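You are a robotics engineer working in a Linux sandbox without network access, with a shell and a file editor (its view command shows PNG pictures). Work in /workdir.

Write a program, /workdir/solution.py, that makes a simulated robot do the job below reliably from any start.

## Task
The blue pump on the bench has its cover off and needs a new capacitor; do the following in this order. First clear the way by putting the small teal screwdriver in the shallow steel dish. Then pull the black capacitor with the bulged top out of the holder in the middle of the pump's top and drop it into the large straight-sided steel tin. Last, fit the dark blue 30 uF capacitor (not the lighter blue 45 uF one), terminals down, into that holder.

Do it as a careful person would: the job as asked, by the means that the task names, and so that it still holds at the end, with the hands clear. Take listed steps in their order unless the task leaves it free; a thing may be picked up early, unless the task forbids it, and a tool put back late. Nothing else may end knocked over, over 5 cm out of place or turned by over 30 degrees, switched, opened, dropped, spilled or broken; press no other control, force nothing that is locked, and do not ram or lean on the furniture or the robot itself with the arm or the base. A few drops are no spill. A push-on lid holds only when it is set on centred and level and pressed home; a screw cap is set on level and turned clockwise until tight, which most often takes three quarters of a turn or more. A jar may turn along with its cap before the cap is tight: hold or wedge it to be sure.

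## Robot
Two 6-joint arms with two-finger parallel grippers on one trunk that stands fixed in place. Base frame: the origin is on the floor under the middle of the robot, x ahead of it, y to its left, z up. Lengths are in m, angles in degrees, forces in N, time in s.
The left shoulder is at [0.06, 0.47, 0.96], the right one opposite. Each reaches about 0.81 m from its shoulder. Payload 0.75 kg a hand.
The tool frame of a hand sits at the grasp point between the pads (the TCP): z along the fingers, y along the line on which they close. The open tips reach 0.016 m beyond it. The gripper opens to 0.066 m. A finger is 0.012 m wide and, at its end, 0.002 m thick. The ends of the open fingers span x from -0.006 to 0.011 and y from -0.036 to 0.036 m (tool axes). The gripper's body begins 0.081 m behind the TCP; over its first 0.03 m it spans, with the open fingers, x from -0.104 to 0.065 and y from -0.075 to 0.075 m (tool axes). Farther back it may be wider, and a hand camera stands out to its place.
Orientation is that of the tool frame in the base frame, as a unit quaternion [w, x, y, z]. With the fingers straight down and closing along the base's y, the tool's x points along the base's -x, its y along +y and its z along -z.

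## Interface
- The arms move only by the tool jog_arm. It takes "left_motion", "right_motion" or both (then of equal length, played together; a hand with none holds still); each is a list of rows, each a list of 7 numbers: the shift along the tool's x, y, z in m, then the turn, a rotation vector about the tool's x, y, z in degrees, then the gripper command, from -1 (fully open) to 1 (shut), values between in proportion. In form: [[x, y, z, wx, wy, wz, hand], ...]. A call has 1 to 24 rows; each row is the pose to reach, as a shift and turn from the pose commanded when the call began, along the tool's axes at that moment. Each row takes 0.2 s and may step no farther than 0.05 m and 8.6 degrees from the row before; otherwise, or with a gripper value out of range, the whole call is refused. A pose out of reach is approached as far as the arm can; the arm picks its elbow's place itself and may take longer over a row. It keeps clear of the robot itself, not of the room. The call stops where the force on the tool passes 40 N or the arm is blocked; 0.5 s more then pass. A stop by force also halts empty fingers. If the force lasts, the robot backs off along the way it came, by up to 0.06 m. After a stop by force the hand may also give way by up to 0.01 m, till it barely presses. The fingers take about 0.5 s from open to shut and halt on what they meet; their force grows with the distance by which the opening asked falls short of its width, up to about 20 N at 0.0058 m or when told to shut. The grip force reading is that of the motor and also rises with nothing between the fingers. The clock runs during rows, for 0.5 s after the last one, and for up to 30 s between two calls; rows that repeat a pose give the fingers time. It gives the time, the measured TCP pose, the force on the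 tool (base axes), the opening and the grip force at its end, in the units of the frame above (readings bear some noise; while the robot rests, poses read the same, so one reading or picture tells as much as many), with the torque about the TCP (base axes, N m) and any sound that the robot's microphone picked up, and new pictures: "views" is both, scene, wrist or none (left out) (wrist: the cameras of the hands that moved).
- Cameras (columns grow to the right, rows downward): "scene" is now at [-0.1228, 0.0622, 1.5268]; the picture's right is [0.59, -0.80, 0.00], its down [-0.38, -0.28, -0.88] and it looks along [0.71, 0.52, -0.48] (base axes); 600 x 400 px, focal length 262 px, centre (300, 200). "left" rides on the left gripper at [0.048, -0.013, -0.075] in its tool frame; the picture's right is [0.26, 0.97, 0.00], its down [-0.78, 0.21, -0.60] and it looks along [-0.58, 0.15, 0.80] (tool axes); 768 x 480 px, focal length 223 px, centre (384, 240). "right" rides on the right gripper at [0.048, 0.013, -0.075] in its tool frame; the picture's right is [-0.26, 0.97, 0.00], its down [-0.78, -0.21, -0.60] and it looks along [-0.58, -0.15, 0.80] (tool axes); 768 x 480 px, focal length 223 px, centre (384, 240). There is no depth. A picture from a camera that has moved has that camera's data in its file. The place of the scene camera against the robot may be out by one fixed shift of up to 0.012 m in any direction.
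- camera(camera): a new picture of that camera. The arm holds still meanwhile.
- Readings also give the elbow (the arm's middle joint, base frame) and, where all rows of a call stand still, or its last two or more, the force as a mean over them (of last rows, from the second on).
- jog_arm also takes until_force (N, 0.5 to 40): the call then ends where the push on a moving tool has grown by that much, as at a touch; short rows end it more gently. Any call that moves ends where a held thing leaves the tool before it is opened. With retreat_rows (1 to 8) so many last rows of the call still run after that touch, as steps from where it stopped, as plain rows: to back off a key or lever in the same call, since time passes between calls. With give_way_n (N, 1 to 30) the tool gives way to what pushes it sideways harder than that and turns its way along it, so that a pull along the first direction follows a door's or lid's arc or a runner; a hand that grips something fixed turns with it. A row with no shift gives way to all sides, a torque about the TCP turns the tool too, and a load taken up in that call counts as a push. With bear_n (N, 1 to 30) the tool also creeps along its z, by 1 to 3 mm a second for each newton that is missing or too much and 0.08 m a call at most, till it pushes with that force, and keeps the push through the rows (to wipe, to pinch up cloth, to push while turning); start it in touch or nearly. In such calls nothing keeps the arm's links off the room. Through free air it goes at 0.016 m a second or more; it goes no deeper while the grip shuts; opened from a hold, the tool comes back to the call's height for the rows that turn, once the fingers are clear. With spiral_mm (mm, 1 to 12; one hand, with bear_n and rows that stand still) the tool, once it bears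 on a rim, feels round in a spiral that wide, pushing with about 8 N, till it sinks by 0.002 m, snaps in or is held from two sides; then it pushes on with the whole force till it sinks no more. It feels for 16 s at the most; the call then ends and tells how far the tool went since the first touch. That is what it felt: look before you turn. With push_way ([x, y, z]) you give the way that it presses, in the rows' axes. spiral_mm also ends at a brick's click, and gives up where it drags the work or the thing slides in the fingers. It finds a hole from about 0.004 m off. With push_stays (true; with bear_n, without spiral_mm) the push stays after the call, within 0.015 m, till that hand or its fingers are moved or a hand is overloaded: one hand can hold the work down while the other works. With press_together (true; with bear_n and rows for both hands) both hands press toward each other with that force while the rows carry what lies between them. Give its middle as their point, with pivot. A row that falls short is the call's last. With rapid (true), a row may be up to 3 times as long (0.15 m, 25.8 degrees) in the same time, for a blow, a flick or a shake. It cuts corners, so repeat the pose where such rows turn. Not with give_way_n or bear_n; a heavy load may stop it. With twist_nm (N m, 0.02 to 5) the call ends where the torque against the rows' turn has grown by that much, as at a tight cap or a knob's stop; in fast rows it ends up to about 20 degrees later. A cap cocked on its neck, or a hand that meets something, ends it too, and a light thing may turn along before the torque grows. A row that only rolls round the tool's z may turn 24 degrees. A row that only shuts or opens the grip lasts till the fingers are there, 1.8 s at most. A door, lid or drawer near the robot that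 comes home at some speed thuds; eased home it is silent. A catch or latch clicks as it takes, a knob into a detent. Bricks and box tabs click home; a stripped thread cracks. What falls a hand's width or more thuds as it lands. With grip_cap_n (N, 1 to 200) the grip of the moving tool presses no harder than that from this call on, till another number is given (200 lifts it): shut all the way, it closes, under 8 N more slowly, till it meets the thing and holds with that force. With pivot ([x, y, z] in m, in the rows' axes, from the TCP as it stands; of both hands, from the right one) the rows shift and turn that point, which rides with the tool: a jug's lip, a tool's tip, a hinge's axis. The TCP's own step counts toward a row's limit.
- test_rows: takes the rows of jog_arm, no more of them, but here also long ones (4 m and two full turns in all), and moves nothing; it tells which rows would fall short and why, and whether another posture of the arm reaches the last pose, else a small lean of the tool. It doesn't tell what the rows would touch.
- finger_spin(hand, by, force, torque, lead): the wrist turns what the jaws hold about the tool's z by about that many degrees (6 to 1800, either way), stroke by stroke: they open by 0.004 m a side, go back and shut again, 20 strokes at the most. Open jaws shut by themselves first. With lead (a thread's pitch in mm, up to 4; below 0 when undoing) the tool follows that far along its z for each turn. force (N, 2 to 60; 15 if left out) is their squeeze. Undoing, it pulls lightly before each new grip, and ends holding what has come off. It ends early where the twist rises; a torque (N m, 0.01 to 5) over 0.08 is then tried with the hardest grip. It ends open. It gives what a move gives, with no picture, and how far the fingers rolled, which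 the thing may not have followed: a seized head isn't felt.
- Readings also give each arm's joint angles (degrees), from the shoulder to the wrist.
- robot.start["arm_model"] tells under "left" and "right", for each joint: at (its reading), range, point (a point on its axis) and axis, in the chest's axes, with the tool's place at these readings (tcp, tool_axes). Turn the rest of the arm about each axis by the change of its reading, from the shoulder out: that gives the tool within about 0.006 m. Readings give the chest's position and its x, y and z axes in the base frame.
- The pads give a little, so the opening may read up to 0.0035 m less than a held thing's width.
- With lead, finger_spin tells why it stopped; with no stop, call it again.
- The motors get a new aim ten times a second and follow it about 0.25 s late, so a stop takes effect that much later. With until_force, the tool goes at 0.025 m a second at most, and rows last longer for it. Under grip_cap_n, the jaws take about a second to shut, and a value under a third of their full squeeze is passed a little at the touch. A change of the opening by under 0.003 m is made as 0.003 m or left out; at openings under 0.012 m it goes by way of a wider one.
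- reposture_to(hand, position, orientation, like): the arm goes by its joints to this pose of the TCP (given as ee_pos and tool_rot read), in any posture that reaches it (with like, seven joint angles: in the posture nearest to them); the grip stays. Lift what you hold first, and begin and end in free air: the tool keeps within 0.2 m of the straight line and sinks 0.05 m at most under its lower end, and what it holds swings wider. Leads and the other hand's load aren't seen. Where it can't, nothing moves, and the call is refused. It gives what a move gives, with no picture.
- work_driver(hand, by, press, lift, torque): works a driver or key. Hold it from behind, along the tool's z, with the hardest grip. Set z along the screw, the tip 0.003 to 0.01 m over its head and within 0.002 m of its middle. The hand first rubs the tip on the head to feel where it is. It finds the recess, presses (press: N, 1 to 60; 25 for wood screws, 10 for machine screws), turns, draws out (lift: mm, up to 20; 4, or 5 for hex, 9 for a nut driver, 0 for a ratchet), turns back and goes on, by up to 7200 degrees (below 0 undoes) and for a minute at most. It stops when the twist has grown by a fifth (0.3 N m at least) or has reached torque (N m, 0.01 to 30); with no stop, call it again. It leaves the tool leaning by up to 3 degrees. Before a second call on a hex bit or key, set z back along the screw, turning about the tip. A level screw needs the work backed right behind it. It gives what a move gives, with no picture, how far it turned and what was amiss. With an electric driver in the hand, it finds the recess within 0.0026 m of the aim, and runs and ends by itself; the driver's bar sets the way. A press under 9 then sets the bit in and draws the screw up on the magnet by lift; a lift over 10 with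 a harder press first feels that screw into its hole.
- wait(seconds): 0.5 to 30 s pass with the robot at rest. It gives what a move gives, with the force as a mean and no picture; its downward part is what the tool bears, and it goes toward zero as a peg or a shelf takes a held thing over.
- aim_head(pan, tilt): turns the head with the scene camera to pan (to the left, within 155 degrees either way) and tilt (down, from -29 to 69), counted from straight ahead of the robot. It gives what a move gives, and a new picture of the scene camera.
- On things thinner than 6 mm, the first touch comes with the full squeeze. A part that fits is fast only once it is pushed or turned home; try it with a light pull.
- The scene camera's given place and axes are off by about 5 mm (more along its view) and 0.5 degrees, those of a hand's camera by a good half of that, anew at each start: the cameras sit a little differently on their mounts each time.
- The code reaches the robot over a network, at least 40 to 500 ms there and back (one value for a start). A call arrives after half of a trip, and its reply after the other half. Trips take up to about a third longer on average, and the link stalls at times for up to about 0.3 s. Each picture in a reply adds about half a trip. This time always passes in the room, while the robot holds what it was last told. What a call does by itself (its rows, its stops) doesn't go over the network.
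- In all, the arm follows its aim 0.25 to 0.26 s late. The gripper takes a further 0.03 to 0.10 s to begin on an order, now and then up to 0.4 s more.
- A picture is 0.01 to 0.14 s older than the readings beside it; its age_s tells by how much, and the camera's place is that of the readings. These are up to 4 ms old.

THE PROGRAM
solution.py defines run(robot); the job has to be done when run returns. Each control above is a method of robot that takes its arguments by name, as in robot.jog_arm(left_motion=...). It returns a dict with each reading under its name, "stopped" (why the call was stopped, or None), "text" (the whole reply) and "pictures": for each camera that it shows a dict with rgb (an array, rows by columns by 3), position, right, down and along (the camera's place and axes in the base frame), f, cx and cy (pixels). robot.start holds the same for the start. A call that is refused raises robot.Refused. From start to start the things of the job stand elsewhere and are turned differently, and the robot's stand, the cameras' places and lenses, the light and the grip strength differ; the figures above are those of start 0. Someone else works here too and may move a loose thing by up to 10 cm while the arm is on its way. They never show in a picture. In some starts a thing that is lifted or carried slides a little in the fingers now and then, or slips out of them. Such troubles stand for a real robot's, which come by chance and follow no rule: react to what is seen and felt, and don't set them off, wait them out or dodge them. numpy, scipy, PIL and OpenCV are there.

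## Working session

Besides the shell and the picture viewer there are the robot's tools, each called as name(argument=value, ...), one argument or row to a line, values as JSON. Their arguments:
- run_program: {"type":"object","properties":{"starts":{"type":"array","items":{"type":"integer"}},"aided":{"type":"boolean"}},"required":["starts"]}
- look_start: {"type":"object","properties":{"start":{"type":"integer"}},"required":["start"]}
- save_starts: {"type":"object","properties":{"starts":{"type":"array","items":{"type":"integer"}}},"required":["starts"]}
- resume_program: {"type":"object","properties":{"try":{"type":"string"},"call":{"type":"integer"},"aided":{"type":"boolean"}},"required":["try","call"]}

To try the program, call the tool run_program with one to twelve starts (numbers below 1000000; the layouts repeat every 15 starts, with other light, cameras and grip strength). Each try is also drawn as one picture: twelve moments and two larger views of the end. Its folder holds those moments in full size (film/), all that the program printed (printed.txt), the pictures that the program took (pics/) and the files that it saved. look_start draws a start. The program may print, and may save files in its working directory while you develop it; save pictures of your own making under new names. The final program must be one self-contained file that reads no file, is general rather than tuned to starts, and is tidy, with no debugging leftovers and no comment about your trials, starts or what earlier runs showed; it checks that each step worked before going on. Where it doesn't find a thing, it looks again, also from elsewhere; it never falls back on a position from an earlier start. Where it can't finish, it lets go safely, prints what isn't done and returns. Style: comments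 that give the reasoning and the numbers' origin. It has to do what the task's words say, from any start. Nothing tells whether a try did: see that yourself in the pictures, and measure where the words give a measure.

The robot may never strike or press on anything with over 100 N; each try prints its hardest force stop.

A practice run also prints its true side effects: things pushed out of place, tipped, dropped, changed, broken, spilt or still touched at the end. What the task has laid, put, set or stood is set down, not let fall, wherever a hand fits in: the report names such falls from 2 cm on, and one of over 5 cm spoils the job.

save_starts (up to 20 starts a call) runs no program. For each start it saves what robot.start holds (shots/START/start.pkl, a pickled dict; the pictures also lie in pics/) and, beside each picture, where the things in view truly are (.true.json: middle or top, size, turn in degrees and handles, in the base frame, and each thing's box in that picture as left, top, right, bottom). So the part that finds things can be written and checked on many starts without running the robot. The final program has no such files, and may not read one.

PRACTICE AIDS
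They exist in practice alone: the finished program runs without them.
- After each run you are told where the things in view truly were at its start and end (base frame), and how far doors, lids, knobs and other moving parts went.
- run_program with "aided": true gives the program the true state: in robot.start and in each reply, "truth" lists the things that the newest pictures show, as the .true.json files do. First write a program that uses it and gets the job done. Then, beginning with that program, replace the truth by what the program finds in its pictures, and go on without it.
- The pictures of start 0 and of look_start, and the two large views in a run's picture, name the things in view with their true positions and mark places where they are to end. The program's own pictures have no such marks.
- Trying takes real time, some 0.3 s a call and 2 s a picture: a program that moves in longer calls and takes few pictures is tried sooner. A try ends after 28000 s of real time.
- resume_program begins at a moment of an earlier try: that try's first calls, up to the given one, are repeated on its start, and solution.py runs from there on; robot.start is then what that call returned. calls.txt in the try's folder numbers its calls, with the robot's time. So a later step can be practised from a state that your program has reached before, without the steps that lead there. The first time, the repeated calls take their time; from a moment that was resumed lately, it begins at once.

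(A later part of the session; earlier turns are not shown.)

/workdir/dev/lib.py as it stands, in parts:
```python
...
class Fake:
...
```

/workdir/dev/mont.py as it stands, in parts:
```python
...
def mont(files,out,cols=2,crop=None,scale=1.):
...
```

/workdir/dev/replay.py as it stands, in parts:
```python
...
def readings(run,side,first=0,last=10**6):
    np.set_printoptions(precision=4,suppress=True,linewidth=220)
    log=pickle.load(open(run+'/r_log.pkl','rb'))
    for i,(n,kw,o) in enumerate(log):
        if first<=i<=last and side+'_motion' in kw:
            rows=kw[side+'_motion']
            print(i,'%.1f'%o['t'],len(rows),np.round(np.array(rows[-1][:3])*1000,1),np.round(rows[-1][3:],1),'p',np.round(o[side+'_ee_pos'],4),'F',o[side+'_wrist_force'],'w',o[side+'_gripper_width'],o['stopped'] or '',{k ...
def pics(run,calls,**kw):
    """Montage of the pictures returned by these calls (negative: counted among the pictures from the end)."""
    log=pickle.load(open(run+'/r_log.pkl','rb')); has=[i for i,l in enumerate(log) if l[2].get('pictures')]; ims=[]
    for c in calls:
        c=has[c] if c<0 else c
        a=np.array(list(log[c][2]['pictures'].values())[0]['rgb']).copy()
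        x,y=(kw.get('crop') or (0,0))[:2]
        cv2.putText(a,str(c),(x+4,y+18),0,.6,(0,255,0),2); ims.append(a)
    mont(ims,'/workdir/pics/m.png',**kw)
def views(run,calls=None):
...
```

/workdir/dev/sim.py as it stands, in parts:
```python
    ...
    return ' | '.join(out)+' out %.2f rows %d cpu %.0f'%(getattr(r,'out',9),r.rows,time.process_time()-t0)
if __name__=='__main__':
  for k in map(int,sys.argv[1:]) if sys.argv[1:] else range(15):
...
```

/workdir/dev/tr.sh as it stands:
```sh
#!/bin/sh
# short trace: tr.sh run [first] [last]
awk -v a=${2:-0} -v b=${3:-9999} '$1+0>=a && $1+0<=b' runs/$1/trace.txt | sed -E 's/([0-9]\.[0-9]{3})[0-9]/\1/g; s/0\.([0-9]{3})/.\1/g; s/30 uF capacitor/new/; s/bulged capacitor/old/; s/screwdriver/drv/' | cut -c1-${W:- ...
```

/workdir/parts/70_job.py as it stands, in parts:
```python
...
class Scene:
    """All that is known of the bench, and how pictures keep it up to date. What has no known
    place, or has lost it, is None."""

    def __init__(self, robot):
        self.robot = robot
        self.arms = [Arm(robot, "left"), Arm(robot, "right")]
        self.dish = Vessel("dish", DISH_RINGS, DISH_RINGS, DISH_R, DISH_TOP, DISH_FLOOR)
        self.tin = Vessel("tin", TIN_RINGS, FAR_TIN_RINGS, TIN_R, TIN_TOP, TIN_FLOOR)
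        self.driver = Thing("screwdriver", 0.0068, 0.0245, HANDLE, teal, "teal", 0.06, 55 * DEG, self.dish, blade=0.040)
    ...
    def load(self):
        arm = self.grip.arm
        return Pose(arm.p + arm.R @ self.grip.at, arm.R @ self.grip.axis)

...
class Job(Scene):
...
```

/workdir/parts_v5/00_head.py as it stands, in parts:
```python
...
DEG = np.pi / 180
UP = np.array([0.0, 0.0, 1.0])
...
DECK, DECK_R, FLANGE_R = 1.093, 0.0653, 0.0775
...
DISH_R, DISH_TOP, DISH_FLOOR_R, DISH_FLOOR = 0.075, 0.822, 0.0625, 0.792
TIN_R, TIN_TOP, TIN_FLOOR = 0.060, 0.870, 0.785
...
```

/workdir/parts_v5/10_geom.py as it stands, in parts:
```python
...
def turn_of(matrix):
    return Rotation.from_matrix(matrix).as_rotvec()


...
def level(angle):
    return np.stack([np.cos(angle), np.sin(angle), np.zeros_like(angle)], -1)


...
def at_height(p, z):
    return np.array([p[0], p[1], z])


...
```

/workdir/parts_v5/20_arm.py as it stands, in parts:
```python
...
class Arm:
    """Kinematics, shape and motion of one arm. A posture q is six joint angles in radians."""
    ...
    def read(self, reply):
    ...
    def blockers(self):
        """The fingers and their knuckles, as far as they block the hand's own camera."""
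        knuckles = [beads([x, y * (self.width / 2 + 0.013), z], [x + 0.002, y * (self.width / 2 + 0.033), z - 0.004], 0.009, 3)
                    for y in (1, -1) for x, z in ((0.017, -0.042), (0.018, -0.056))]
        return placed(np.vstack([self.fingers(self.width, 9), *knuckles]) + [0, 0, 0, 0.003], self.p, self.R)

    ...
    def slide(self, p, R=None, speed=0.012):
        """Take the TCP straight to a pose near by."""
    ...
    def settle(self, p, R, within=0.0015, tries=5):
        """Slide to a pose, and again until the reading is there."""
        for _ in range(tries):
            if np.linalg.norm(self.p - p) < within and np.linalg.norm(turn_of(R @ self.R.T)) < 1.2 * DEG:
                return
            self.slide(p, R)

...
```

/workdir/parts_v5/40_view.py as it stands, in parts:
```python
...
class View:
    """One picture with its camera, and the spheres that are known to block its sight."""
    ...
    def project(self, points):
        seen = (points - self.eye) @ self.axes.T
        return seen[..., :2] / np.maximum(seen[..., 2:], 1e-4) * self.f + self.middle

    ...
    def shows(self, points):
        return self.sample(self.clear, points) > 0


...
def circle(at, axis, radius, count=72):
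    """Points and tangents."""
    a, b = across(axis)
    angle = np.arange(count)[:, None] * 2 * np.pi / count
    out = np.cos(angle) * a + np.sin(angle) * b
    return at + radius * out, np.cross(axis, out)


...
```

run_program(
  starts=[0,1,3,6,10,12],
  aided=true,
)

```text
start 0: the program ran to its end; ended at 624 s after 219 calls; force stops 0; side effects: none; picture: runs/026_start0/film.png
truly, at the start (base frame, m): small screwdriver middle [0.321, 0.775, 1.1], turned -135.0 degrees; nut dish middle [0.375, 0.585, 0.801], turned -53.0 degrees; bulged capacitor middle [0.318, 0.841, 1.094], turned 175.0 degrees; scrap tin middle [0.53, 0.479, 0.825], turned -46.0 degrees; new dark blue thirty microfarad capacitor middle [0.532, 0.788, 0.822], turned -93.0 degrees; blue submersible pump middle [0.292, 0.87, 0.947], turned 135.0 degrees; blue pump cord middle [0.226, 1.003, 0.897]; blue pump plug middle [0.005, 1.065, 0.95], turned 135.0 degrees
truly, at the end (base frame, m): small screwdriver middle [0.377, 0.611, 0.801], turned 171.0 degrees; nut dish middle [0.373, 0.584, 0.801], turned -56.0 degrees; bulged capacitor middle [0.357, 0.709, 0.8], turned -162.0 degrees; scrap tin middle [0.53, 0.479, 0.825], turned -46.0 degrees; new dark blue thirty microfarad capacitor middle [0.532, 0.788, 0.822], turned -93.0 degrees; blue submersible pump middle [0.292, 0.87, 0.947], turned 135.0 degrees; blue pump cord middle [0.226, 1.003, 0.897]
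truly, parts that move: blue pump impeller turns from 0 (shut) to 360 (open) degrees: 0 at the start, 0 to 0 on the way, 0 at the end; inner race of the new bearing turns from 0 (shut) to 360 (open) degrees: -0 at the start, -0 to -0 on the way, -0 at the end; vice jaw slides from 0 (shut) to 80 (open) mm: 0 at the start, 0 to 0 on the way, 0 at the end; vice screw bar turns from 0 (shut) to 200 (open) degrees: -0 at the start, -0 to -0 on the way, -0 at the end
FAULTS [(1, 0.193)]
Trying again, as the left arm was stopped: FAULT.
Trying again, as the bulged capacitor is not where it was.
Trying again, as no way is found to move the bulged capacitor.
Trying again, as no way is found to move the bulged capacitor.
Trying again, as the bulged capacitor is not where it was.
Trying again, as the bulged capacitor is not where it was.
CRASH IndexError('index 1 is out of bounds for axis 0 with size 1') ['deliver', 'survey', 'spot', 'spot_resting', 'find_thing', 'match', 'overlap', 'outline']

start 1: the program ran to its end; ended at 1072 s after 443 calls; force stops 0; side effects: none; picture: runs/026_start1/film.png
truly, at the start (base frame, m): small screwdriver middle [0.475, 0.021, 1.1], turned 180.0 degrees; nut dish middle [0.379, -0.133, 0.801], turned 3.0 degrees; bulged capacitor middle [0.52, 0.07, 1.094], turned 130.0 degrees; scrap tin middle [0.406, -0.333, 0.825], turned -50.0 degrees; new dark blue thirty microfarad capacitor middle [0.556, -0.172, 0.822], turned 130.0 degrees; vice jaw middle [0.42, -0.705, 0.85], slid to 0.0 (shut 0.0, open 0.08); blue pump cord middle [0.569, 0.25, 0.897]
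truly, at the end (base frame, m): small screwdriver middle [0.384, -0.131, 0.801], turned 133.0 degrees; nut dish middle [0.379, -0.133, 0.801], turned 3.0 degrees; bulged capacitor middle [0.401, 0.027, 0.8], turned -179.0 degrees; scrap tin middle [0.406, -0.333, 0.825], turned -50.0 degrees; new dark blue thirty microfarad capacitor middle [0.521, 0.068, 1.091], turned 55.0 degrees; blue pump capacitor holder top [0.52, 0.07, 1.049], turned 90.0 degrees; blue pump cord middle [0.569, 0.25, 0.897]; vice jaw middle [0.42, -0.705, 0.85], slid to 0.0 (shut 0.0, open 0.08)
truly, parts that move: vice jaw slides from 0 (shut) to 80 (open) mm: 0 at the start, 0 to 0 on the way, 0 at the end; blue pump impeller turns from 0 (shut) to 360 (open) degrees: 0 at the start, 0 to 0 on the way, 0 at the end; orange breaker lever turns from -32 (shut) to 32 (open) degrees: -32 at the start, -32 to -32 on the way, -32 at the end; vice screw bar turns from 0 (shut) to 200 (open) degrees: -0 at the start, -0 to -0 on the way, -0 at the end
FAULTS [(1, 0.498)]
Trying again, as the left arm was stopped: FAULT.
Trying again, as the bulged capacitor is not where it was.
Trying again, as the bulged capacitor is not where it was.
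Trying again, as the bulged capacitor is not where it was.
Trying again, as the bulged capacitor is not where it was.
Trying again, as the search did not find the bulged capacitor.
Trying again, as the bulged capacitor is not where it was.
Trying again, as the bulged capacitor is not where it was.
Trying again, as the bulged capacitor is not where it was.
Trying again, as the bulged capacitor is not where it was.
Trying again, as the spot on the bench is not free.
Trying again, as the spot on the bench is not free.
Trying again, as the spot on the bench is not free.
Trying again, as the spot on the bench is not free.
All three steps are done.

start 3: the program ran to its end; ended at 248 s after 91 calls; force stops 0; side effects: none; picture: runs/026_start3/film.png
truly, at the start (base frame, m): small screwdriver middle [0.475, 0.021, 1.1], turned 180.0 degrees; nut dish middle [0.365, -0.116, 0.801], turned -84.0 degrees; bulged capacitor middle [0.52, 0.07, 1.094], turned 130.0 degrees; scrap tin middle [0.403, -0.315, 0.825], turned 131.0 degrees; new dark blue thirty microfarad capacitor middle [0.567, -0.152, 0.822], turned 26.0 degrees; vice jaw middle [0.42, -0.705, 0.85], slid to 0.0 (shut 0.0, open 0.08); blue pump cord middle [0.569, 0.25, 0.897]
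truly, at the end (base frame, m): small screwdriver middle [0.374, -0.113, 0.801], turned 135.0 degrees; nut dish middle [0.364, -0.116, 0.801], turned -83.0 degrees; bulged capacitor middle [0.522, -0.105, 0.8], turned -81.0 degrees; scrap tin middle [0.403, -0.315, 0.825], turned 131.0 degrees; new dark blue thirty microfarad capacitor middle [0.567, -0.152, 0.822], turned 26.0 degrees; blue pump impeller middle [0.52, 0.07, 0.807], turned to 0.0 degrees (shut 0.0, open 360.0); blue submersible pump middle [0.522, 0.109, 0.947], turned 90.0 degrees; new blue forty-five microfarad capacitor middle [0.7, -0.15, 0.822], turned 0.0 degrees; grey used capacitor middle [0.7, -0.24, 0.822], turned 0.0 degrees; blue rag middle [0.566, -0.341, 0.783], its own corners [[0.624, -0.396, 0.781], [0.626, -0.39, 0.783], [0.622, -0.39, 0.784], [0.62, -0.394, 0.786]], 27% lying open; new white thirty microfarad capacitor middle [0.79, -0.15, 0.822], turned 0.0 degrees; new white thirty microfarad capacitor middle [0.79, -0.24, 0.822], turned 0.0 degrees; blue pump cord middle [0.569, 0.25, 0.897]; new yellow eight microfarad capacitor middle [0.79, -0.33, 0.822], turned 0.0 degrees; bearing housing middle [0.71, -0.42, 0.79], turned 90.0 degrees; blue pump cover middle [0.85, 0.15, 0.832], turned 90.0 degrees
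truly, parts that move: vice jaw slides from 0 (shut) to 80 (open) mm: 0 at the start, 0 to 0 on the way, 0 at the end; blue pump impeller turns from 0 (shut) to 360 (open) degrees: 0 at the start, 0 to 0 on the way, 0 at the end; orange breaker lever turns from -32 (shut) to 32 (open) degrees: -32 at the start, -32 to -32 on the way, -32 at the end
FAULTS [(1, 0.389)]
Trying again, as the screwdriver has moved.
Trying again, as the right arm was stopped: FAULT.
CRASH IndexError('index 1 is out of bounds for axis 0 with size 1') ['deliver', 'fetch', 'see_thing', 'spot', 'spot_resting', 'find_thing', '<lambda>', 'match', 'overlap', 'outline']

start 6: the program ran to its end; ended at 332 s after 143 calls; force stops 0; side effects: none; picture: runs/026_start6/film.png
truly, at the start (base frame, m): small screwdriver middle [0.525, 0.171, 1.1], turned 180.0 degrees; nut dish middle [0.459, 0.029, 0.801], turned -93.0 degrees; bulged capacitor middle [0.57, 0.22, 1.094], turned 130.0 degrees; scrap tin middle [0.419, -0.146, 0.825], turned 70.0 degrees; new dark blue thirty microfarad capacitor middle [0.608, 0.075, 0.822], turned -82.0 degrees; vice jaw middle [0.47, -0.555, 0.85], slid to 0.0 (shut 0.0, open 0.08); vice screw bar middle [0.47, -0.63, 0.826], turned to -0.0 degrees (shut 0.0, open 200.0); blue pump cord middle [0.619, 0.4, 0.897]; blue submersible pump middle [0.572, 0.259, 0.947], turned 90.0 degrees
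truly, at the end (base frame, m): small screwdriver middle [0.465, 0.074, 0.801], turned 173.0 degrees; nut dish middle [0.462, 0.033, 0.801], turned -98.0 degrees; bulged capacitor middle [0.442, 0.019, 0.814], turned -141.0 degrees; scrap tin middle [0.419, -0.146, 0.825], turned 70.0 degrees; new dark blue thirty microfarad capacitor middle [0.57, 0.218, 1.091], turned -163.0 degrees; blue pump capacitor holder top [0.57, 0.22, 1.049], turned 90.0 degrees; blue pump plug middle [0.506, 0.6, 0.95], turned 90.0 degrees; blue pump cord middle [0.619, 0.4, 0.897]; vice jaw middle [0.47, -0.555, 0.85], slid to 0.0 (shut 0.0, open 0.08); blue submersible pump middle [0.572, 0.259, 0.947], turned 90.0 degrees; vice screw bar middle [0.47, -0.63, 0.826], turned to -0.0 degrees (shut 0.0, open 200.0)
truly, parts that move: vice jaw slides from 0 (shut) to 80 (open) mm: 0 at the start, 0 to 0 on the way, 0 at the end; vice screw bar turns from 0 (shut) to 200 (open) degrees: -0 at the start, -0 to -0 on the way, -0 at the end; blue pump impeller turns from 0 (shut) to 360 (open) degrees: 0 at the start, 0 to 0 on the way, 0 at the end
FAULTS [(1, 0.418)]
Trying again, as the screwdriver has moved.
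Trying again, as the left arm was stopped: FAULT.
Trying again, as the bulged capacitor is not where it was.
All three steps are done.

start 10: the program ran to its end; ended at 181 s after 119 calls; force stops 0; side effects: none; picture: runs/026_start10/film.png
truly, at the start (base frame, m): small screwdriver middle [0.463, 0.775, 1.1], turned -135.0 degrees; nut dish middle [0.522, 0.632, 0.801], turned -49.0 degrees; bulged capacitor middle [0.46, 0.841, 1.094], turned 175.0 degrees; scrap tin middle [0.647, 0.5, 0.825], turned -162.0 degrees; new dark blue thirty microfarad capacitor middle [0.712, 0.759, 0.822], turned -161.0 degrees; blue submersible pump middle [0.433, 0.87, 0.947], turned 135.0 degrees; blue pump cord middle [0.367, 1.003, 0.897]
truly, at the end (base frame, m): small screwdriver middle [0.534, 0.638, 0.801], turned -132.0 degrees; nut dish middle [0.522, 0.632, 0.801], turned -49.0 degrees; bulged capacitor middle [0.648, 0.523, 0.829], turned -151.0 degrees; scrap tin middle [0.647, 0.5, 0.825], turned -162.0 degrees; new dark blue thirty microfarad capacitor middle [0.46, 0.842, 1.091], turned -130.0 degrees
truly, parts that move: blue pump impeller turns from 0 (shut) to 360 (open) degrees: 0 at the start, 0 to 0 on the way, 0 at the end; inner race of the new bearing turns from 0 (shut) to 360 (open) degrees: -0 at the start, -0 to -0 on the way, -0 at the end; vice jaw slides from 0 (shut) to 80 (open) mm: 0 at the start, 0 to 0 on the way, 0 at the end
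FAULTS [(1, 0.42)]
Trying again, as the dish is not where it was.
Trying again, as the left arm was stopped: FAULT.
All three steps are done.

start 12: the program ran to its end; ended at 216 s after 151 calls; force stops 1, the hardest at 40 N; side effects: none; picture: runs/026_start12/film.png
truly, at the start (base frame, m): small screwdriver middle [0.475, 0.121, 1.1], turned 180.0 degrees; nut dish middle [0.393, -0.057, 0.801], turned 72.0 degrees; bulged capacitor middle [0.52, 0.17, 1.094], turned 130.0 degrees; scrap tin middle [0.421, -0.231, 0.825], turned 91.0 degrees; new dark blue thirty microfarad capacitor middle [0.541, -0.017, 0.822], turned 43.0 degrees; vice jaw middle [0.42, -0.605, 0.85], slid to 0.0 (shut 0.0, open 0.08); blue pump cord middle [0.569, 0.35, 0.897]; vice screw bar middle [0.42, -0.68, 0.826], turned to -0.0 degrees (shut 0.0, open 200.0); blue submersible pump middle [0.522, 0.209, 0.947], turned 90.0 degrees
truly, at the end (base frame, m): small screwdriver middle [0.397, -0.09, 0.801], turned 170.0 degrees; nut dish middle [0.393, -0.059, 0.801], turned 74.0 degrees; bulged capacitor middle [0.359, -0.055, 0.816], turned 173.0 degrees; scrap tin middle [0.421, -0.231, 0.825], turned 91.0 degrees; new dark blue thirty microfarad capacitor middle [0.519, 0.169, 1.091], turned 65.0 degrees; blue pump cord middle [0.569, 0.35, 0.897]; vice jaw middle [0.42, -0.605, 0.85], slid to 0.0 (shut 0.0, open 0.08); oil jug middle [0.502, 0.65, 0.838], turned 90.0 degrees; blue submersible pump middle [0.522, 0.209, 0.947], turned 90.0 degrees; vice screw bar middle [0.42, -0.68, 0.826], turned to -0.0 degrees (shut 0.0, open 200.0)
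truly, parts that move: vice jaw slides from 0 (shut) to 80 (open) mm: 0 at the start, 0 to 0 on the way, 0 at the end; vice screw bar turns from 0 (shut) to 200 (open) degrees: -0 at the start, -0 to -0 on the way, -0 at the end; blue pump impeller turns from 0 (shut) to 360 (open) degrees: 0 at the start, 0 to 0 on the way, 0 at the end
FAULTS [(1, 0.452)]
Trying again, as the left arm was stopped in row 1 (left hand): the force on the tool passed its limit at 40 N (the readings are from after the stop); the commanded pose is now the measured one.
Trying again, as the left arm was stopped: FAULT.
Trying again, as the left arm was stopped in row 5 (left hand): the held thing left the tool; the commanded pose is now the measured one.
All three steps are done.
```

```bash
cd /workdir && cat > /tmp/e.py <<'EOF'
import pickle
log=pickle.load(open('runs/026_start0/r_log.pkl','rb'))
for i,(n,kw,o) in enumerate(log):
    if n=='camera' and i>50:
        t=o['truth']; print(type(t), [x for x in t if 'bulged' in x['name']] if isinstance(t,list) else t.keys()); break
EOF
python3 /tmp/e.py; W=170 dev/tr.sh 026_start0 40 100
```

```text
<class 'list'> [{'name': 'bulged capacitor', 'centre': [0.357, 0.709, 0.8], 'size': [0.041, 0.041, 0.09], 'yaw': -162.0, 'tilt': 90, 'foot_top_z': [0.774, 0.827]}]
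40 deck 0.84 [.312 .840 1.093] [.000 .000 1.000] [0.0 0.6 -0.3 -0.6 2.0 -2.9]
40 holder old 0.91 [-.000 .000 -.003] [.017 .004 .999]
45 load 0.88 [-.020 .000 .019] [.790 .034 -.611]
45 slid -0.04
46 plan 1.45 None 1.45 left 37.69 0.00  True [.525 .467 .785] 0.03 -79.52
48 trouble the left arm was stopped: FAULT
54 deck 0.84 [.317 .842 1.094] [.001 -.018 .999] [0.0 0.6 -0.4 -0.7 2.0 -2.9]
54 holder old 0.30 [-.000 -.008 .039] [-.015 .001 .999]
54 old ((0.75 [.266 .843 1.113] [.500 .866 .000]) (0.46 [.274 .822 1.133] [.000 .000 1.000]) (0.36 [.256 .827 1.113] [-.139 .990 .000]))
54 old 0 None
54 old ((0.79 [.358 .688 .800] [-.069 .997 .000]) (0.51 [.354 .692 .820] [.000 .000 1.000]) (0.38 [.319 .738 .820] [.000 .000 1.000]))
54 old 0 None
58 deck 0.80 [.314 .841 1.091] [.002 -.015 .999] [0.0 0.6 -0.4 -0.9 2.4 -2.8]
58 holder old 0.33 [-.002 -.003 .046] [-.011 .010 .999]
58 old ((0.38 [.273 .882 1.113] [.500 .866 .000]) (0.29 [.275 .864 1.133] [.000 .000 1.000]) (0.19 [.264 .787 1.133] [.000 .000 1.000]))
58 old 0 None
58 old ((0.64 [.353 .664 .800] [.951 .309 .000]) (0.60 [.353 .672 .820] [.000 .000 1.000]) (0.58 [.492 1.076 .800] [.951 .309 .000]))
58 old 0 None
63 deck 0.79 [.313 .839 1.092] [-.011 .004 .999] [0.0 0.6 -0.6 -0.8 2.5 -3.0]
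63 holder old 0.24 [.000 -.002 .047] [.015 -.011 .999]
63 old ((0.18 [.290 .824 1.133] [.000 .000 1.000]) (0.15 [.301 .825 1.113] [.139 .990 .000]))
63 old 0 None
63 old ((0.40 [.349 .668 .820] [.000 .000 1.000]) (0.30 [.350 .659 .800] [.990 .139 .000]) (0.31 [.662 .749 .800] [.990 -.139 .000]))
63 old 0 None
68 deck 0.80 [.316 .840 1.093] [.008 -.017 .999] [0.0 0.6 -0.7 -1.0 2.5 -2.6]
68 holder old 0.39 [.000 -.004 .048] [.029 .010 .999]
68 old ((0.59 [.301 .776 1.113] [-.866 .500 .000]) (0.53 [.300 .870 1.113] [.978 .207 .000]) (0.46 [.297 .772 1.133] [.000 .000 1.000]))
68 old 0 None
68 old ((0.70 [.360 .674 .800] [-.207 .978 .000]) (0.77 [.465 1.089 .800] [-.927 .374 .000]) (0.60 [.358 .686 .820] [.000 .000 1.000]))
68 old 0 None
71 old ((0.54 [.691 .759 .800] [.978 .207 .000]) (0.41 [.336 .679 .820] [.000 .000 1.000]) (0.39 [.355 .680 .800] [-.951 .309 .000]))
71 old 1 (0.64 [.685 .747 .803] [.977 .213 .004])
71 plan 3.76 2.53 1.23 left -152.00 0.00  True [.525 .467 .785] 0.05 -78.00
75 old ((0.41 [.665 .760 .800] [.927 .374 .000]) (0.24 [.665 .763 .800] [.927 .374 .000]) (0.13 [.746 .643 .800] [.978 .207 .000]))
75 old 0 None
75 trouble the old is not where it was
79 deck 0.83 [.316 .838 1.093] [.002 -.015 .999] [0.1 0.5 -0.6 -1.2 2.6 -2.6]
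79 holder old 0.21 [.000 .002 .026] [.000 -.000 1.000]
79 old ((0.75 [.267 .845 1.113] [.615 .788 .000]) (0.45 [.275 .823 1.133] [.000 .000 1.000]) (0.32 [.255 .825 1.113] [-.207 .978 .000]))
79 old 0 None
79 old ((0.79 [.358 .684 .800] [-.069 .997 .000]) (0.68 [.327 .742 .820] [.000 .000 1.000]) (0.62 [.360 .682 .800] [.000 1.000 .000]))
79 old 0 None
83 deck 0.80 [.315 .839 1.092] [-.004 -.010 .999] [0.1 0.5 -0.6 -1.2 2.7 -2.7]
83 holder old 0.36 [-.004 -.005 .059] [-.017 .024 .999]
83 old ((0.24 [.265 .874 1.113] [.500 .866 .000]) (0.21 [.268 .857 1.133] [.000 .000 1.000]) (0.20 [.261 .787 1.133] [.000 .000 1.000]))
83 old 0 None
83 old ((0.71 [.477 1.080 .800] [.961 -.275 .000]) (0.59 [.352 .661 .800] [.788 .615 .000]) (0.54 [.351 .671 .820] [.000 .000 1.000]))
83 old 0 None
88 deck 0.80 [.313 .837 1.093] [-.011 .002 .999] [0.1 0.5 -0.7 -1.2 2.8 -2.7]
88 holder old 0.31 [-.003 -.002 .049] [.018 -.011 .999]
88 old ((0.13 [.288 .824 1.133] [.000 .000 1.000]) (0.11 [.300 .825 1.113] [.000 1.000 .000]))
88 old 0 None
88 old ((0.46 [.351 .668 .820] [.000 .000 1.000]) (0.35 [.352 .657 .800] [.866 .500 .000]) (0.31 [.661 .745 .800] [.997 -.069 .000]))
88 old 0 None
93 deck 0.80 [.315 .839 1.093] [.007 -.013 .999] [0.1 0.6 -0.8 -1.1 2.9 -2.6]
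93 holder old 0.38 [-.003 -.005 .052] [-.054 .015 .998]
93 old ((0.59 [.300 .775 1.113] [-.829 .559 .000]) (0.54 [.298 .870 1.113] [.978 .207 .000]) (0.46 [.297 .771 1.133] [.000 .000 1.000]))
93 old 0 None
93 old ((0.65 [.356 .671 .800] [.139 .990 .000]) (0.73 [.466 1.085 .800] [-.898 .438 .000]) (0.61 [.360 .676 .800] [.000 1.000 .000]))
93 old 1 (0.61 [.458 1.085 .804] [-.897 .440 .001])
93 trouble no way is found to move the old
95 deck 0.83 [.314 .837 1.092] [.002 -.008 1.000] [0.1 0.5 -0.8 -1.2 2.9 -2.7]
95 holder old 0.27 [-.000 -.007 .037] [-.002 .001 1.000]
95 old ((0.75 [.263 .847 1.113] [.669 .743 .000]) (0.40 [.272 .825 1.133] [.000 .000 1.000]) (0.28 [.254 .831 1.113] [-.207 .978 .000]))
95 old 0 None
95 old ((0.82 [.357 .683 .800] [-.069 .997 .000]) (0.60 [.358 .682 .800] [.000 1.000 .000]) (0.50 [.352 .688 .820] [.000 .000 1.000]))
95 old 0 None
99 deck 0.81 [.314 .839 1.093] [-.003 -.008 1.000] [0.1 0.5 -0.8 -1.1 2.9 -2.7]
99 holder old 0.37 [-.003 -.005 .059] [-.001 .021 .999]
99 old ((0.24 [.260 .790 1.133] [.000 .000 1.000]) (0.23 [.263 .875 1.113] [.615 .788 .000]) (0.21 [.261 .794 1.113] [-.788 .615 .000]))
99 old 0 None
99 old ((0.70 [.476 1.077 .800] [.978 -.207 .000]) (0.58 [.350 .671 .820] [.000 .000 1.000]) (0.57 [.350 .663 .800] [.927 .374 .000]))
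99 old 5 (0.61 [.476 1.077 .792] [.979 -.202 .002])
99 trouble no way is found to move the old
```

```bash
cd /workdir && cat > dev/fall.py <<'EOF'
"""Pictures of a fallen thing in aided runs: crops round its true place."""
from dev.replay import *
import glob
NAME={'o':'bulged capacitor','n':'new dark blue thirty microfarad capacitor','d':'small screwdriver'}
def cases(what,runs):
    for run in runs:
        log=pickle.load(open(run+'/r_log.pkl','rb')); T={}; seq={}
        for i,(n,kw,o) in enumerate(log):
            for t in o.get('truth') or []: T[t['name']]=t
            seq[i]=dict(T),{t['name'] for t in o.get('truth') or []}
        del log
        for v in views(run):
            T,now=seq[v.i]; t=T.get(NAME[what])
            if t and NAME[what] in now and t['centre'][2]<.87 and (t.get('tilt',0)>30 or what!='n') and v.arm.width>.05:
                v.T,v.t,v.run=T,t,run; yield v
if __name__=='__main__':
    ims=[]
    for run in sys.argv[3:]:
        got=[]
        for v in cases(sys.argv[1],['runs/'+run]):
            c=np.array(v.t['centre']); d=np.linalg.norm(c-v.eye); x,y=v.project(c)
            if not v.shows(c[None])[0] or d>float(sys.argv[2]) or any(np.linalg.norm(v.eye-e)<.03 for e in got): continue
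            got.append(v.eye); h=int(.085*v.f/d)
            a=cv2.resize(cv2.getRectSubPix(np.clip(v.rgb,0,255).astype(np.uint8),(2*h,2*h),(x,y)),(220,220),interpolation=cv2.INTER_CUBIC)
            cv2.putText(a,'%s:%d d%.2f'%(run[2:].replace('_start','/'),v.i,d),(2,12),0,.42,(0,255,0),1); ims.append(a)
            if len(got)>=6: break
    mont(ims,'/workdir/pics/m.png',cols=6)
EOF
python3 -m dev.fall o 0.42 026_start0 026_start1 026_start3 026_start6 026_start12 026_start10 025_start6 025_start7 025_start10 025_start13
```

```text
(no output)
```

View /workdir/pics/m.png

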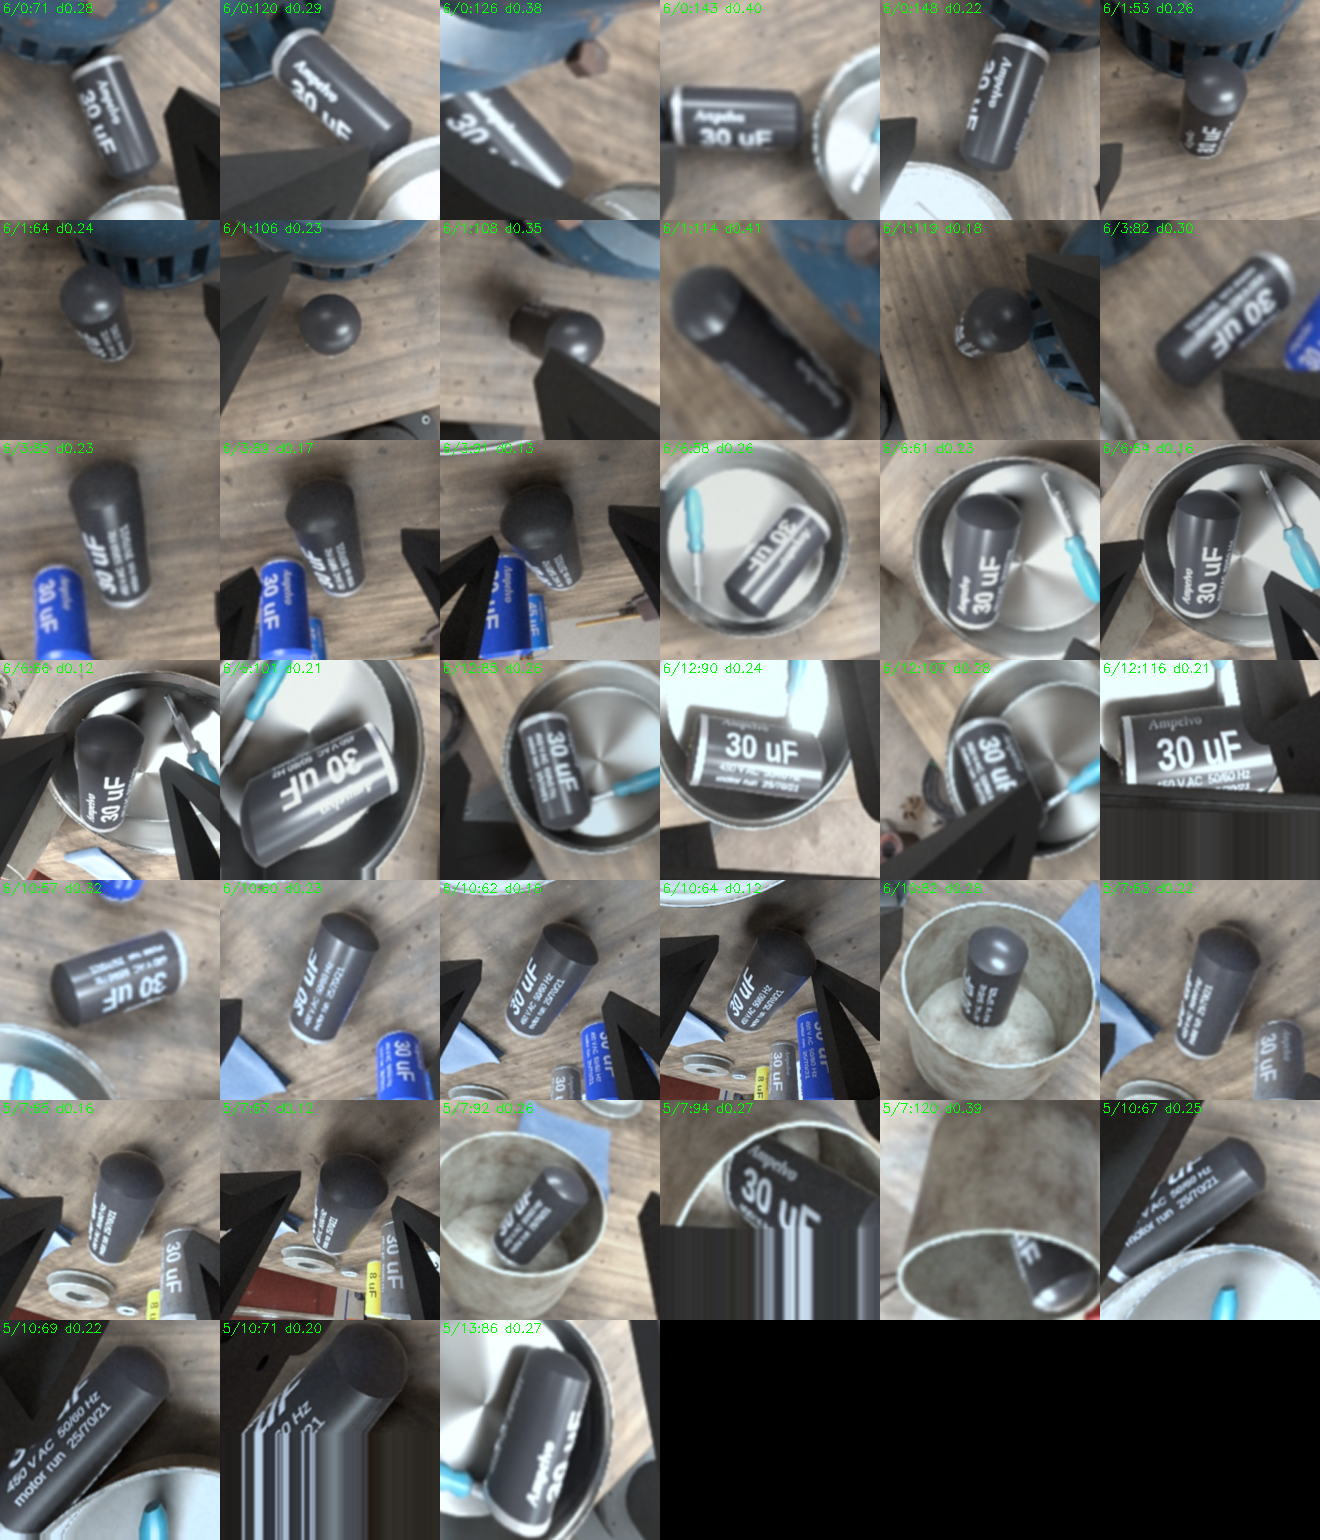

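```bash
cd /workdir && grep -H "in vessel" runs/026*/trace.txt | sed 's/runs.//; s/.trace.txt//' | grep bulged | awk '$NF>0.04' | tr '\n' ';'; echo; W=170 dev/tr.sh 026_start6 55 75;  W=170 dev/tr.sh 026_start12 10 70 | grep -v deck
```

```text
026_start1:150 in vessel bulged capacitor 0.05;026_start1:187 in vessel bulged capacitor 0.09;026_start1:189 in vessel bulged capacitor 0.08;026_start1:272 in vessel bulged capacitor 0.09;026_start1:274 in vessel bulged capacitor 0.09;026_start1:312 in vessel bulged capacitor 0.11;026_start1:349 in vessel bulged capacitor 0.39;026_start10:82 in vessel bulged capacitor 0.82;026_start12:85 in vessel bulged capacitor 0.15;026_start6:95 in vessel bulged capacitor 0.17;
58 tin 0.56 1.00 [.417 -.138 .866]
58 in vessel old 0.00
58 old ((0.50 [.451 .011 .812] [-.788 .615 .000]) (0.39 [.440 .024 .832] [.000 .000 1.000]) (0.34 [.537 .140 .820] [.000 .000 1.000]))
58 old 3 (0.93 [.441 .022 .808] [-.669 .742 -.003])
58 plan 4.58 3.39 1.19 left 20.00 0.00  True [.417 -.135 .785] 0.03 -36.00
61 dish 0.59 0.61 [.461 .043 .827]
61 old ((0.82 [.424 .020 .812] [-.241 .970 .000]) (0.81 [.416 .052 .832] [.000 .000 1.000]) (0.56 [.426 .054 .832] [.000 .000 1.000]))
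61 old 5 (0.68 [.446 .020 .809] [-.661 .750 -.006])
61 plan 5.38 3.78 1.59 left 8.00 0.00  True [.417 -.135 .785] 0.05 -30.00
64 dish 0.51 0.67 [.462 .042 .825]
64 old ((0.75 [.422 .026 .812] [-.275 .961 .000]) (0.76 [.417 .062 .832] [.000 .000 1.000]) (0.43 [.432 .075 .832] [.000 .000 1.000]))
64 old 1 (0.63 [.444 .022 .812] [-.655 .755 .002])
66 dish 0.39 0.60 [.462 .042 .823]
66 old ((0.77 [.419 .041 .812] [.139 .990 .000]) (0.65 [.415 .083 .832] [.000 .000 1.000]) (0.48 [.423 .046 .812] [.500 .866 .000]))
66 old 0 None
66 trouble the old is not where it was
70 tin 0.66 1.00 [.417 -.138 .867]
70 in vessel old 0.00
70 old ((0.44 [.446 .017 .812] [-.927 .374 .000]) (0.35 [.438 .096 .832] [.000 .000 1.000]) (0.33 [.434 .028 .832] [.000 .000 1.000]))
70 old 0 None
75 deck 0.74 [.566 .227 1.090] [.000 .002 1.000] [-0.1 0.5 -0.2 2.8 1.4 -1.0]
75 holder old 0.36 [-.003 .001 .046] [.010 -.004 .999]
75 old ()
75 old 0 None
75 old ((0.65 [.414 .062 .832] [.000 .000 1.000]) (0.49 [.409 .046 .812] [.000 1.000 .000]) (0.26 [.756 -.081 .800] [-.719 .694 .000]))
75 old 0 None
10 plan 1.75 1.40 0.35 left 136.00 0.00  True [.403 -.074 .792] 0.00 -72.00
15 drv ((0.88 [.494 .125 1.099] [1.000 .000 .000]) (0.48 [.503 .125 1.099] [.990 -.139 .000]))
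15 drv 2 (0.88 [.494 .125 1.099] [1.000 .000 .000])
15 plan 1.63 1.28 0.34 left 136.00 0.00  True [.403 -.074 .792] 0.00 -72.00
18 drv ((0.88 [.495 .121 1.099] [1.000 .000 .000]) (0.51 [.503 .122 1.099] [.997 -.069 .000]))
18 drv 2 (0.88 [.495 .121 1.099] [1.000 .000 .000])
21 drv ((0.91 [.495 .120 1.099] [1.000 .000 .000]) (0.65 [.500 .121 1.099] [.997 -.069 .000]))
21 drv 2 (0.91 [.495 .120 1.099] [1.000 .000 .000])
27 trouble the left arm was stopped in row 1 (left hand): the force on the tool passed its limit at 40 N (the readings are from after the stop); the commanded pose is now
28 plan 1.79 1.40 0.39 left 136.00 0.00  True [.403 -.074 .792] 0.00 -72.00
30 drv ((0.86 [.495 .122 1.099] [1.000 .000 .000]) (0.48 [.503 .123 1.099] [.997 -.069 .000]))
30 drv 2 (0.86 [.495 .122 1.099] [1.000 .000 .000])
30 plan 1.78 1.41 0.37 left 136.00 0.00  True [.403 -.074 .792] 0.00 -42.00
33 drv ((0.88 [.495 .121 1.099] [1.000 .000 .000]) (0.51 [.503 .121 1.099] [.990 -.139 .000]))
33 drv 2 (0.88 [.495 .121 1.099] [1.000 .000 .000])
36 drv ((0.91 [.495 .120 1.099] [1.000 .000 .000]) (0.65 [.499 .121 1.099] [.997 -.069 .000]))
36 drv 2 (0.91 [.495 .120 1.099] [1.000 .000 .000])
47 slid 0.00
47 plan 0.41 None 0.41 left 136.00 0.00  True [.403 -.074 .792] 0.00 -42.00
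50 dish 0.20 0.79 [.393 -.059 .826]
50 plan 0.37 None 0.37 left 136.00 0.00  True [.393 -.059 .792] 0.00 -30.00
52 dish 0.37 0.76 [.394 -.060 .825]
60 dish 0.66 0.70 [.393 -.059 .827]
60 dish 0.67 0.71 [.393 -.058 .827]
60 in vessel drv 1.47
60 plan 4.19 0.70 0.09 left 40.00 0.00  False [.367 .139 .780] 0.00 42.00
64 holder old 0.97 [-.000 .000 -.002] [.003 -.003 1.000]
64 plan 4.11 0.62 0.10 left 40.00 0.00  False [.369 .138 .780] 0.00 42.00
66 holder old 0.89 [-.000 .000 -.003] [.008 -.001 1.000]
68 holder old 0.87 [-.000 .000 -.003] [.014 -.010 .999]
```

```bash
cd /workdir && python3 -c "
from dev.replay import *
readings('runs/026_start12','left',16,47)
"; W=200 dev/tr.sh 026_start12 0 40 | grep deck
```

```text
16 44.3 2 [-6.3 -9.9 62.8] [-0.9  0.4 -1.1  0. ] p [0.4558 0.1196 1.139 ] F [13.2, -20.8, 8.8] w 0.0319  
17 45.0 1 [ 3.1 -2.2 -4.3] [-0.6  0.2 -0.8  0. ] p [0.4553 0.1219 1.1421] F [7.8, -13.9, 3.6] w 0.0319  
19 46.9 4 [-13.6   6.8  52.7] [ 1.6 -0.4  0.9  0. ] p [0.4785 0.124  1.1182] F [1.0, -2.3, 6.8] w 0.0319  
20 47.7 1 [-6.1  4.2  4. ] [ 0.1 -0.1  0.4  0. ] p [0.4784 0.1214 1.1114] F [1.5, -2.5, 7.8] w 0.0319  
22 49.1 2 [ 1.1 -0.8 13.5] [ 0.1  0.  -0.2  0. ] p [0.4862 0.1208 1.107 ] F [2.2, -8.1, 12.7] w 0.0321  
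23 49.9 1 [-3.8 -1.6  4. ] [ 0.5 -0.9 -0.2  0. ] p [0.4871 0.1208 1.1069] F [-6.4, 3.6, 6.4] w 0.0319  
24 50.7 1 [ 1.7  0.3 -0.1] [-0.  -0.4 -0.6  0. ] p [0.4872 0.121  1.1071] F [-11.8, 12.5, -0.8] w 0.0317  
25 51.4 1 [-6.3 -1.3  6.7] [ 0.7 -0.2  0.9  0. ] p [0.4873 0.1212 1.1069] F [7.3, -17.0, 24.3] w 0.0315  
26 52.2 1 [-4.5 -1.4  3.1] [ 0.7 -1.  -0.   0. ] p [0.4869 0.1217 1.1066] F [10.4, -16.7, 27.1] w 0.031  
27 53.4 1 [-5.4  0.   5.9] [ 0.5 -0.8 -0.2  0. ] p [0.4866 0.1214 1.1067] F [-2.0, 3.0, -3.0] w 0.0319 stopped in row 1 (left hand): the force on the tool passed its limit at 40 N (the readings are from after the stop); the commanded pose is now the measured one 
28 55.0 5 [ 17.9  -3.4 -65.4] [-0.6  0.8 -0.7  0. ] p [0.457  0.1172 1.1503] F [2.5, 0.5, -8.4] w 0.0319  
29 56.5 2 [  3.8   5.3 -52.9] [ 1.6 -1.3  0.6 -1. ] p [0.4176 0.1138 1.2092] F [-11.1, 20.5, -16.4] w 0.0659  
31 58.8 2 [-10.9  -7.6  63.3] [-0.6 -0.7 -0.9  0. ] p [0.4556 0.1199 1.1428] F [14.3, -22.5, 10.2] w 0.0319  
32 59.5 1 [ 1.4  0.9 -3.5] [-0.7  0.9 -0.3  0. ] p [0.4554 0.12   1.1453] F [15.0, -21.0, 11.1] w 0.0319  
34 61.4 4 [-15.6   4.4  56. ] [ 1.4 -0.9  1.2  0. ] p [0.4788 0.1234 1.1157] F [0.8, -3.0, 7.4] w 0.0319  
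35 62.2 1 [-1.2  4.  -1.4] [-0.1 -0.3 -0.2  0. ] p [0.4784 0.1209 1.111 ] F [-10.8, 15.0, -7.7] w 0.0319  
37 63.6 2 [-1.8 -1.4 16.4] [ 0.5 -0.   0.3  0. ] p [0.4839 0.1202 1.1069] F [-6.3, -0.5, 7.7] w 0.0319  
38 64.4 1 [-1.  -0.8  5.4] [ 0.3 -0.4  0.1  0. ] p [0.4872 0.1207 1.107 ] F [-15.4, 12.1, 0.0] w 0.0319  
39 65.2 1 [-3.2 -0.8  3.1] [ 0.2 -0.5 -0.3  0. ] p [0.4876 0.1209 1.1067] F [-8.2, 1.0, 11.5] w 0.0319  
40 65.9 1 [-3.9 -1.8  2.6] [ 0.5 -0.9 -0.2  0. ] p [0.4875 0.1213 1.1067] F [5.9, -13.7, 22.4] w 0.0315  
41 66.7 1 [ 1.4  1.  -0.8] [-0.  -0.4 -0.3  0. ] p [0.4875 0.1215 1.1069] F [-10.5, 7.3, 4.8] w 0.0314  
42 67.4 1 [-10.4   1.    7.9] [ 0.4 -0.3  1.1  0. ] p [0.4874 0.1216 1.1066] F [9.1, -18.8, 30.2] w 0.0312  
43 69.0 4 [0. 0. 0.] [0. 0. 0. 1.] p [0.4875 0.1208 1.1068] F [8.0, -14.5, 26.0] w 0.0133  
44 70.2 3 [ 24.1   0.6 -24. ] [-0.4  0.1 -0.4  1. ] p [0.4888 0.121  1.1073] F [-17.0, 17.3, -10.1] w 0.0127  
45 71.3 3 [ 28.   -5.5 -38.6] [-3.4  5.1 -2.5  1. ] p [0.4911 0.1214 1.1302] F [0.7, -1.6, -6.2] w 0.0127  
46 72.3 1 [ 1.4 -0.7 -7. ] [-0.1  0.2  0.1  1. ] p [0.4877 0.1202 1.1395] F [13.5, -16.3, 5.9] w 0.0127  
5 deck 0.75 [.520 .175 1.081] [-.000 -.033 .999] [.000 .000 .000 .000 .000 .000]
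10 deck 0.78 [.515 .168 1.093] [-.006 .014 .999] [.010 -.409 -1.282 -.891 .242 -.564]
15 deck 0.83 [.517 .173 1.092] [.000 .003 1.000] [.015 -.352 -1.463 -.586 .569 -.664]
18 deck 0.85 [.519 .172 1.095] [-.004 .003 1.000] [.009 -.402 -1.404 -.498 .470 -.597]
21 deck 0.89 [.520 .169 1.093] [-.001 .005 1.000] [.016 -.508 -.939 -.863 .036 -.415]
30 deck 0.83 [.517 .171 1.090] [.000 .001 1.000] [.015 -.497 -.871 -.908 .000 -.322]
33 deck 0.84 [.520 .170 1.094] [-.005 .000 1.000] [.014 -.691 -.617 -.604 -.436 -.132]
36 deck 0.89 [.520 .169 1.093] [-.005 .002 1.000] [.014 -.747 -.455 -.797 -.495 -.102]
```

```bash
cd /workdir && cat > /tmp/e.py <<'EOF'
from dev.ed import sub
sub('20','''    def settle(self, p, R, within=0.0015, tries=5):
        """Slide to a pose, and again until the reading is there."""
        for _ in range(tries):
            if np.linalg.norm(self.p - p) < within and np.linalg.norm(turn_of(R @ self.R.T)) < 1.2 * DEG:
                return
            self.slide(p, R)
''','''    def settle(self, p, R, within=0.0015):
        """Slide to a pose, and again until the reading is there. False if the hand twice fails to
        move: then it has met something, and each further try would only press harder."""
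        stalls = 0
        for _ in range(5):
            start, gap = self.p, np.linalg.norm(self.p - p)
            if stalls == 2 or gap < within and np.linalg.norm(turn_of(R @ self.R.T)) < 1.2 * DEG:
                break
            self.slide(p, R)
            stalls += np.linalg.norm(self.p - start) < 0.25 * gap
        return stalls < 2
''')
sub('70','''        arm.settle(p + 0.004 * UP, R, 0.002)
        arm.slide(p, R)
''','''        if arm.settle(p + 0.004 * UP, R, 0.002):
            arm.slide(p, R)
''')
EOF
python3 /tmp/e.py; cat > dev/mkset.py <<'EOF'
"""Collects hand pictures of aided runs with the truth and the calibration of that moment -> sets/RUN.pkl"""
from dev.replay import *
import re
os.makedirs('sets',exist_ok=True)
for run in sys.argv[1:]:
    log=pickle.load(open('runs/'+run+'/r_log.pkl','rb')); offs={}
    for l in open('runs/'+run+'/trace.txt'):
        w=l.split()
        if len(w)>2 and w[1]=='deck' and float(w[2])>.55: offs[int(w[0])]=np.array(re.findall(r'\[([^\]]*)\]',l)[-1].split(),float)*DEG
    arms={s:Arm(Fake(log[0][2]),s) for s in ('left','right')}; T={}; out=[]; got=[]
    for i,(n,kw,o) in enumerate(log):
        now={t['name']:t for t in o.get('truth') or []}; T.update(now)
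        if 'left_ee_pos' in o: [a.read(o) for a in arms.values()]
        if n=='camera':
            arm=arms[kw['camera']]
            if i in offs: arm.offsets=offs[i]; arm.read(o)
            v=View(o['pictures'][arm.side],(),arm); key=np.r_[v.eye,v.axes[2]*.1,*[T[k]['centre'] for k in ('bulged capacitor',CAP) if k in T]]
            if any(len(k)==len(key) and np.abs(k-key).max()<.015 for k in got): continue
            got.append(key)
            out.append(dict(i=i,run=run,o={k:x for k,x in o.items() if k!='truth'},side=arm.side,offsets=arm.offsets.copy(),casts=list(arm.casts),T=dict(T),now=set(now)))
    start={k:x for k,x in log[0][2].items() if k not in('pictures','truth')}
    pickle.dump((start,out),open('sets/'+run+'.pkl','wb')); print(run,len(out))
EOF
cat > dev/useset.py <<'EOF'
from dev.lib import *
import pickle,glob
from dev.rec import fmt
OLD='bulged capacitor'
def axis_of(t): 
    return UP if t.get('tilt',0)<30 else level(np.array((t['yaw']+90)*DEG))
def items(pats=('*',),keep=lambda d:True):
    for f in sorted(sum((glob.glob('/workdir/sets/%s.pkl'%p) for p in pats),[])):
        start,out=pickle.load(open(f,'rb')); first={}
        for d in out:
            for k,t in d['T'].items(): first.setdefault(k,t)
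        for d in out:
            T=d['T']={**first,**d['T']}
            if not keep(d): continue
            job=Job(Fake(start)); arm=job.arms[d['side']=='right']; arm.offsets=d['offsets']; arm.casts=d['casts'][:-1]
            for a in job.arms: a.read(d['o'])
            job.deck=at_height(first[OLD]['centre'],DECK); job.yaw=np.array((first[OLD]['yaw']-130)*DEG)
            job.dish.at=at_height(T['nut dish']['centre'],DISH_TOP); job.tin.at=at_height(T['scrap tin']['centre'],TIN_TOP)
            job.old.last=job.deck
            v=View(d['o']['pictures'][arm.side],arm.blockers(),arm); v.tag='%s:%d'%(d['run'][1:].replace('_start','/'),d['i'])
            yield job,v,d
def crop(v,img,c,size=200,half=.085,text='',pts=()):
    d=np.linalg.norm(c-v.eye); x,y=v.project(c); h=half*v.f/d; s=size/2/h
    M=np.array([[s,0,size/2-s*(x-.5)],[0,s,size/2-s*(y-.5)]]); img=np.clip(img,0,255).astype(np.uint8)
    a=cv2.warpAffine(img if img.ndim==3 else cv2.cvtColor(img,cv2.COLOR_GRAY2RGB),M,(size,size),flags=cv2.INTER_LINEAR)
    for P,col in pts:
        for u,w in (v.project(P)-[x,y])*s+size/2:
            if abs(u)<1e4 and abs(w)<1e4: cv2.circle(a,(int(u),int(w)),1,col,-1)
    cv2.putText(a,text,(2,12),0,.42,(0,255,0),1); return a
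EOF
python3 -m dev.mkset 026_start0 026_start1 026_start3 026_start6 026_start12 026_start10 025_start6 025_start7 025_start10 025_start13; du -sh sets; df -h /workdir | tail -1
```

```text
4.0K	sets
/dev/vda        252G  6.1G   76G   8% /Traceback (most recent call last):
  File "<frozen runpy>", line 203, in _run_module_as_main
  File "<frozen runpy>", line 88, in _run_code
  File "/workdir/dev/mkset.py", line 16, in <module>
    if i in offs: arm.offsets=offs[i]; arm.read(o)
                                       ~~~~~~~~^^^
  File "/tmp/sol_lib.py", line 158, in read
    w, x, y, z = reply[self.side + "_tool_rot"]
                 ~~~~~^^^^^^^^^^^^^^^^^^^^^^^^^
KeyError: 'left_tool_rot'
```

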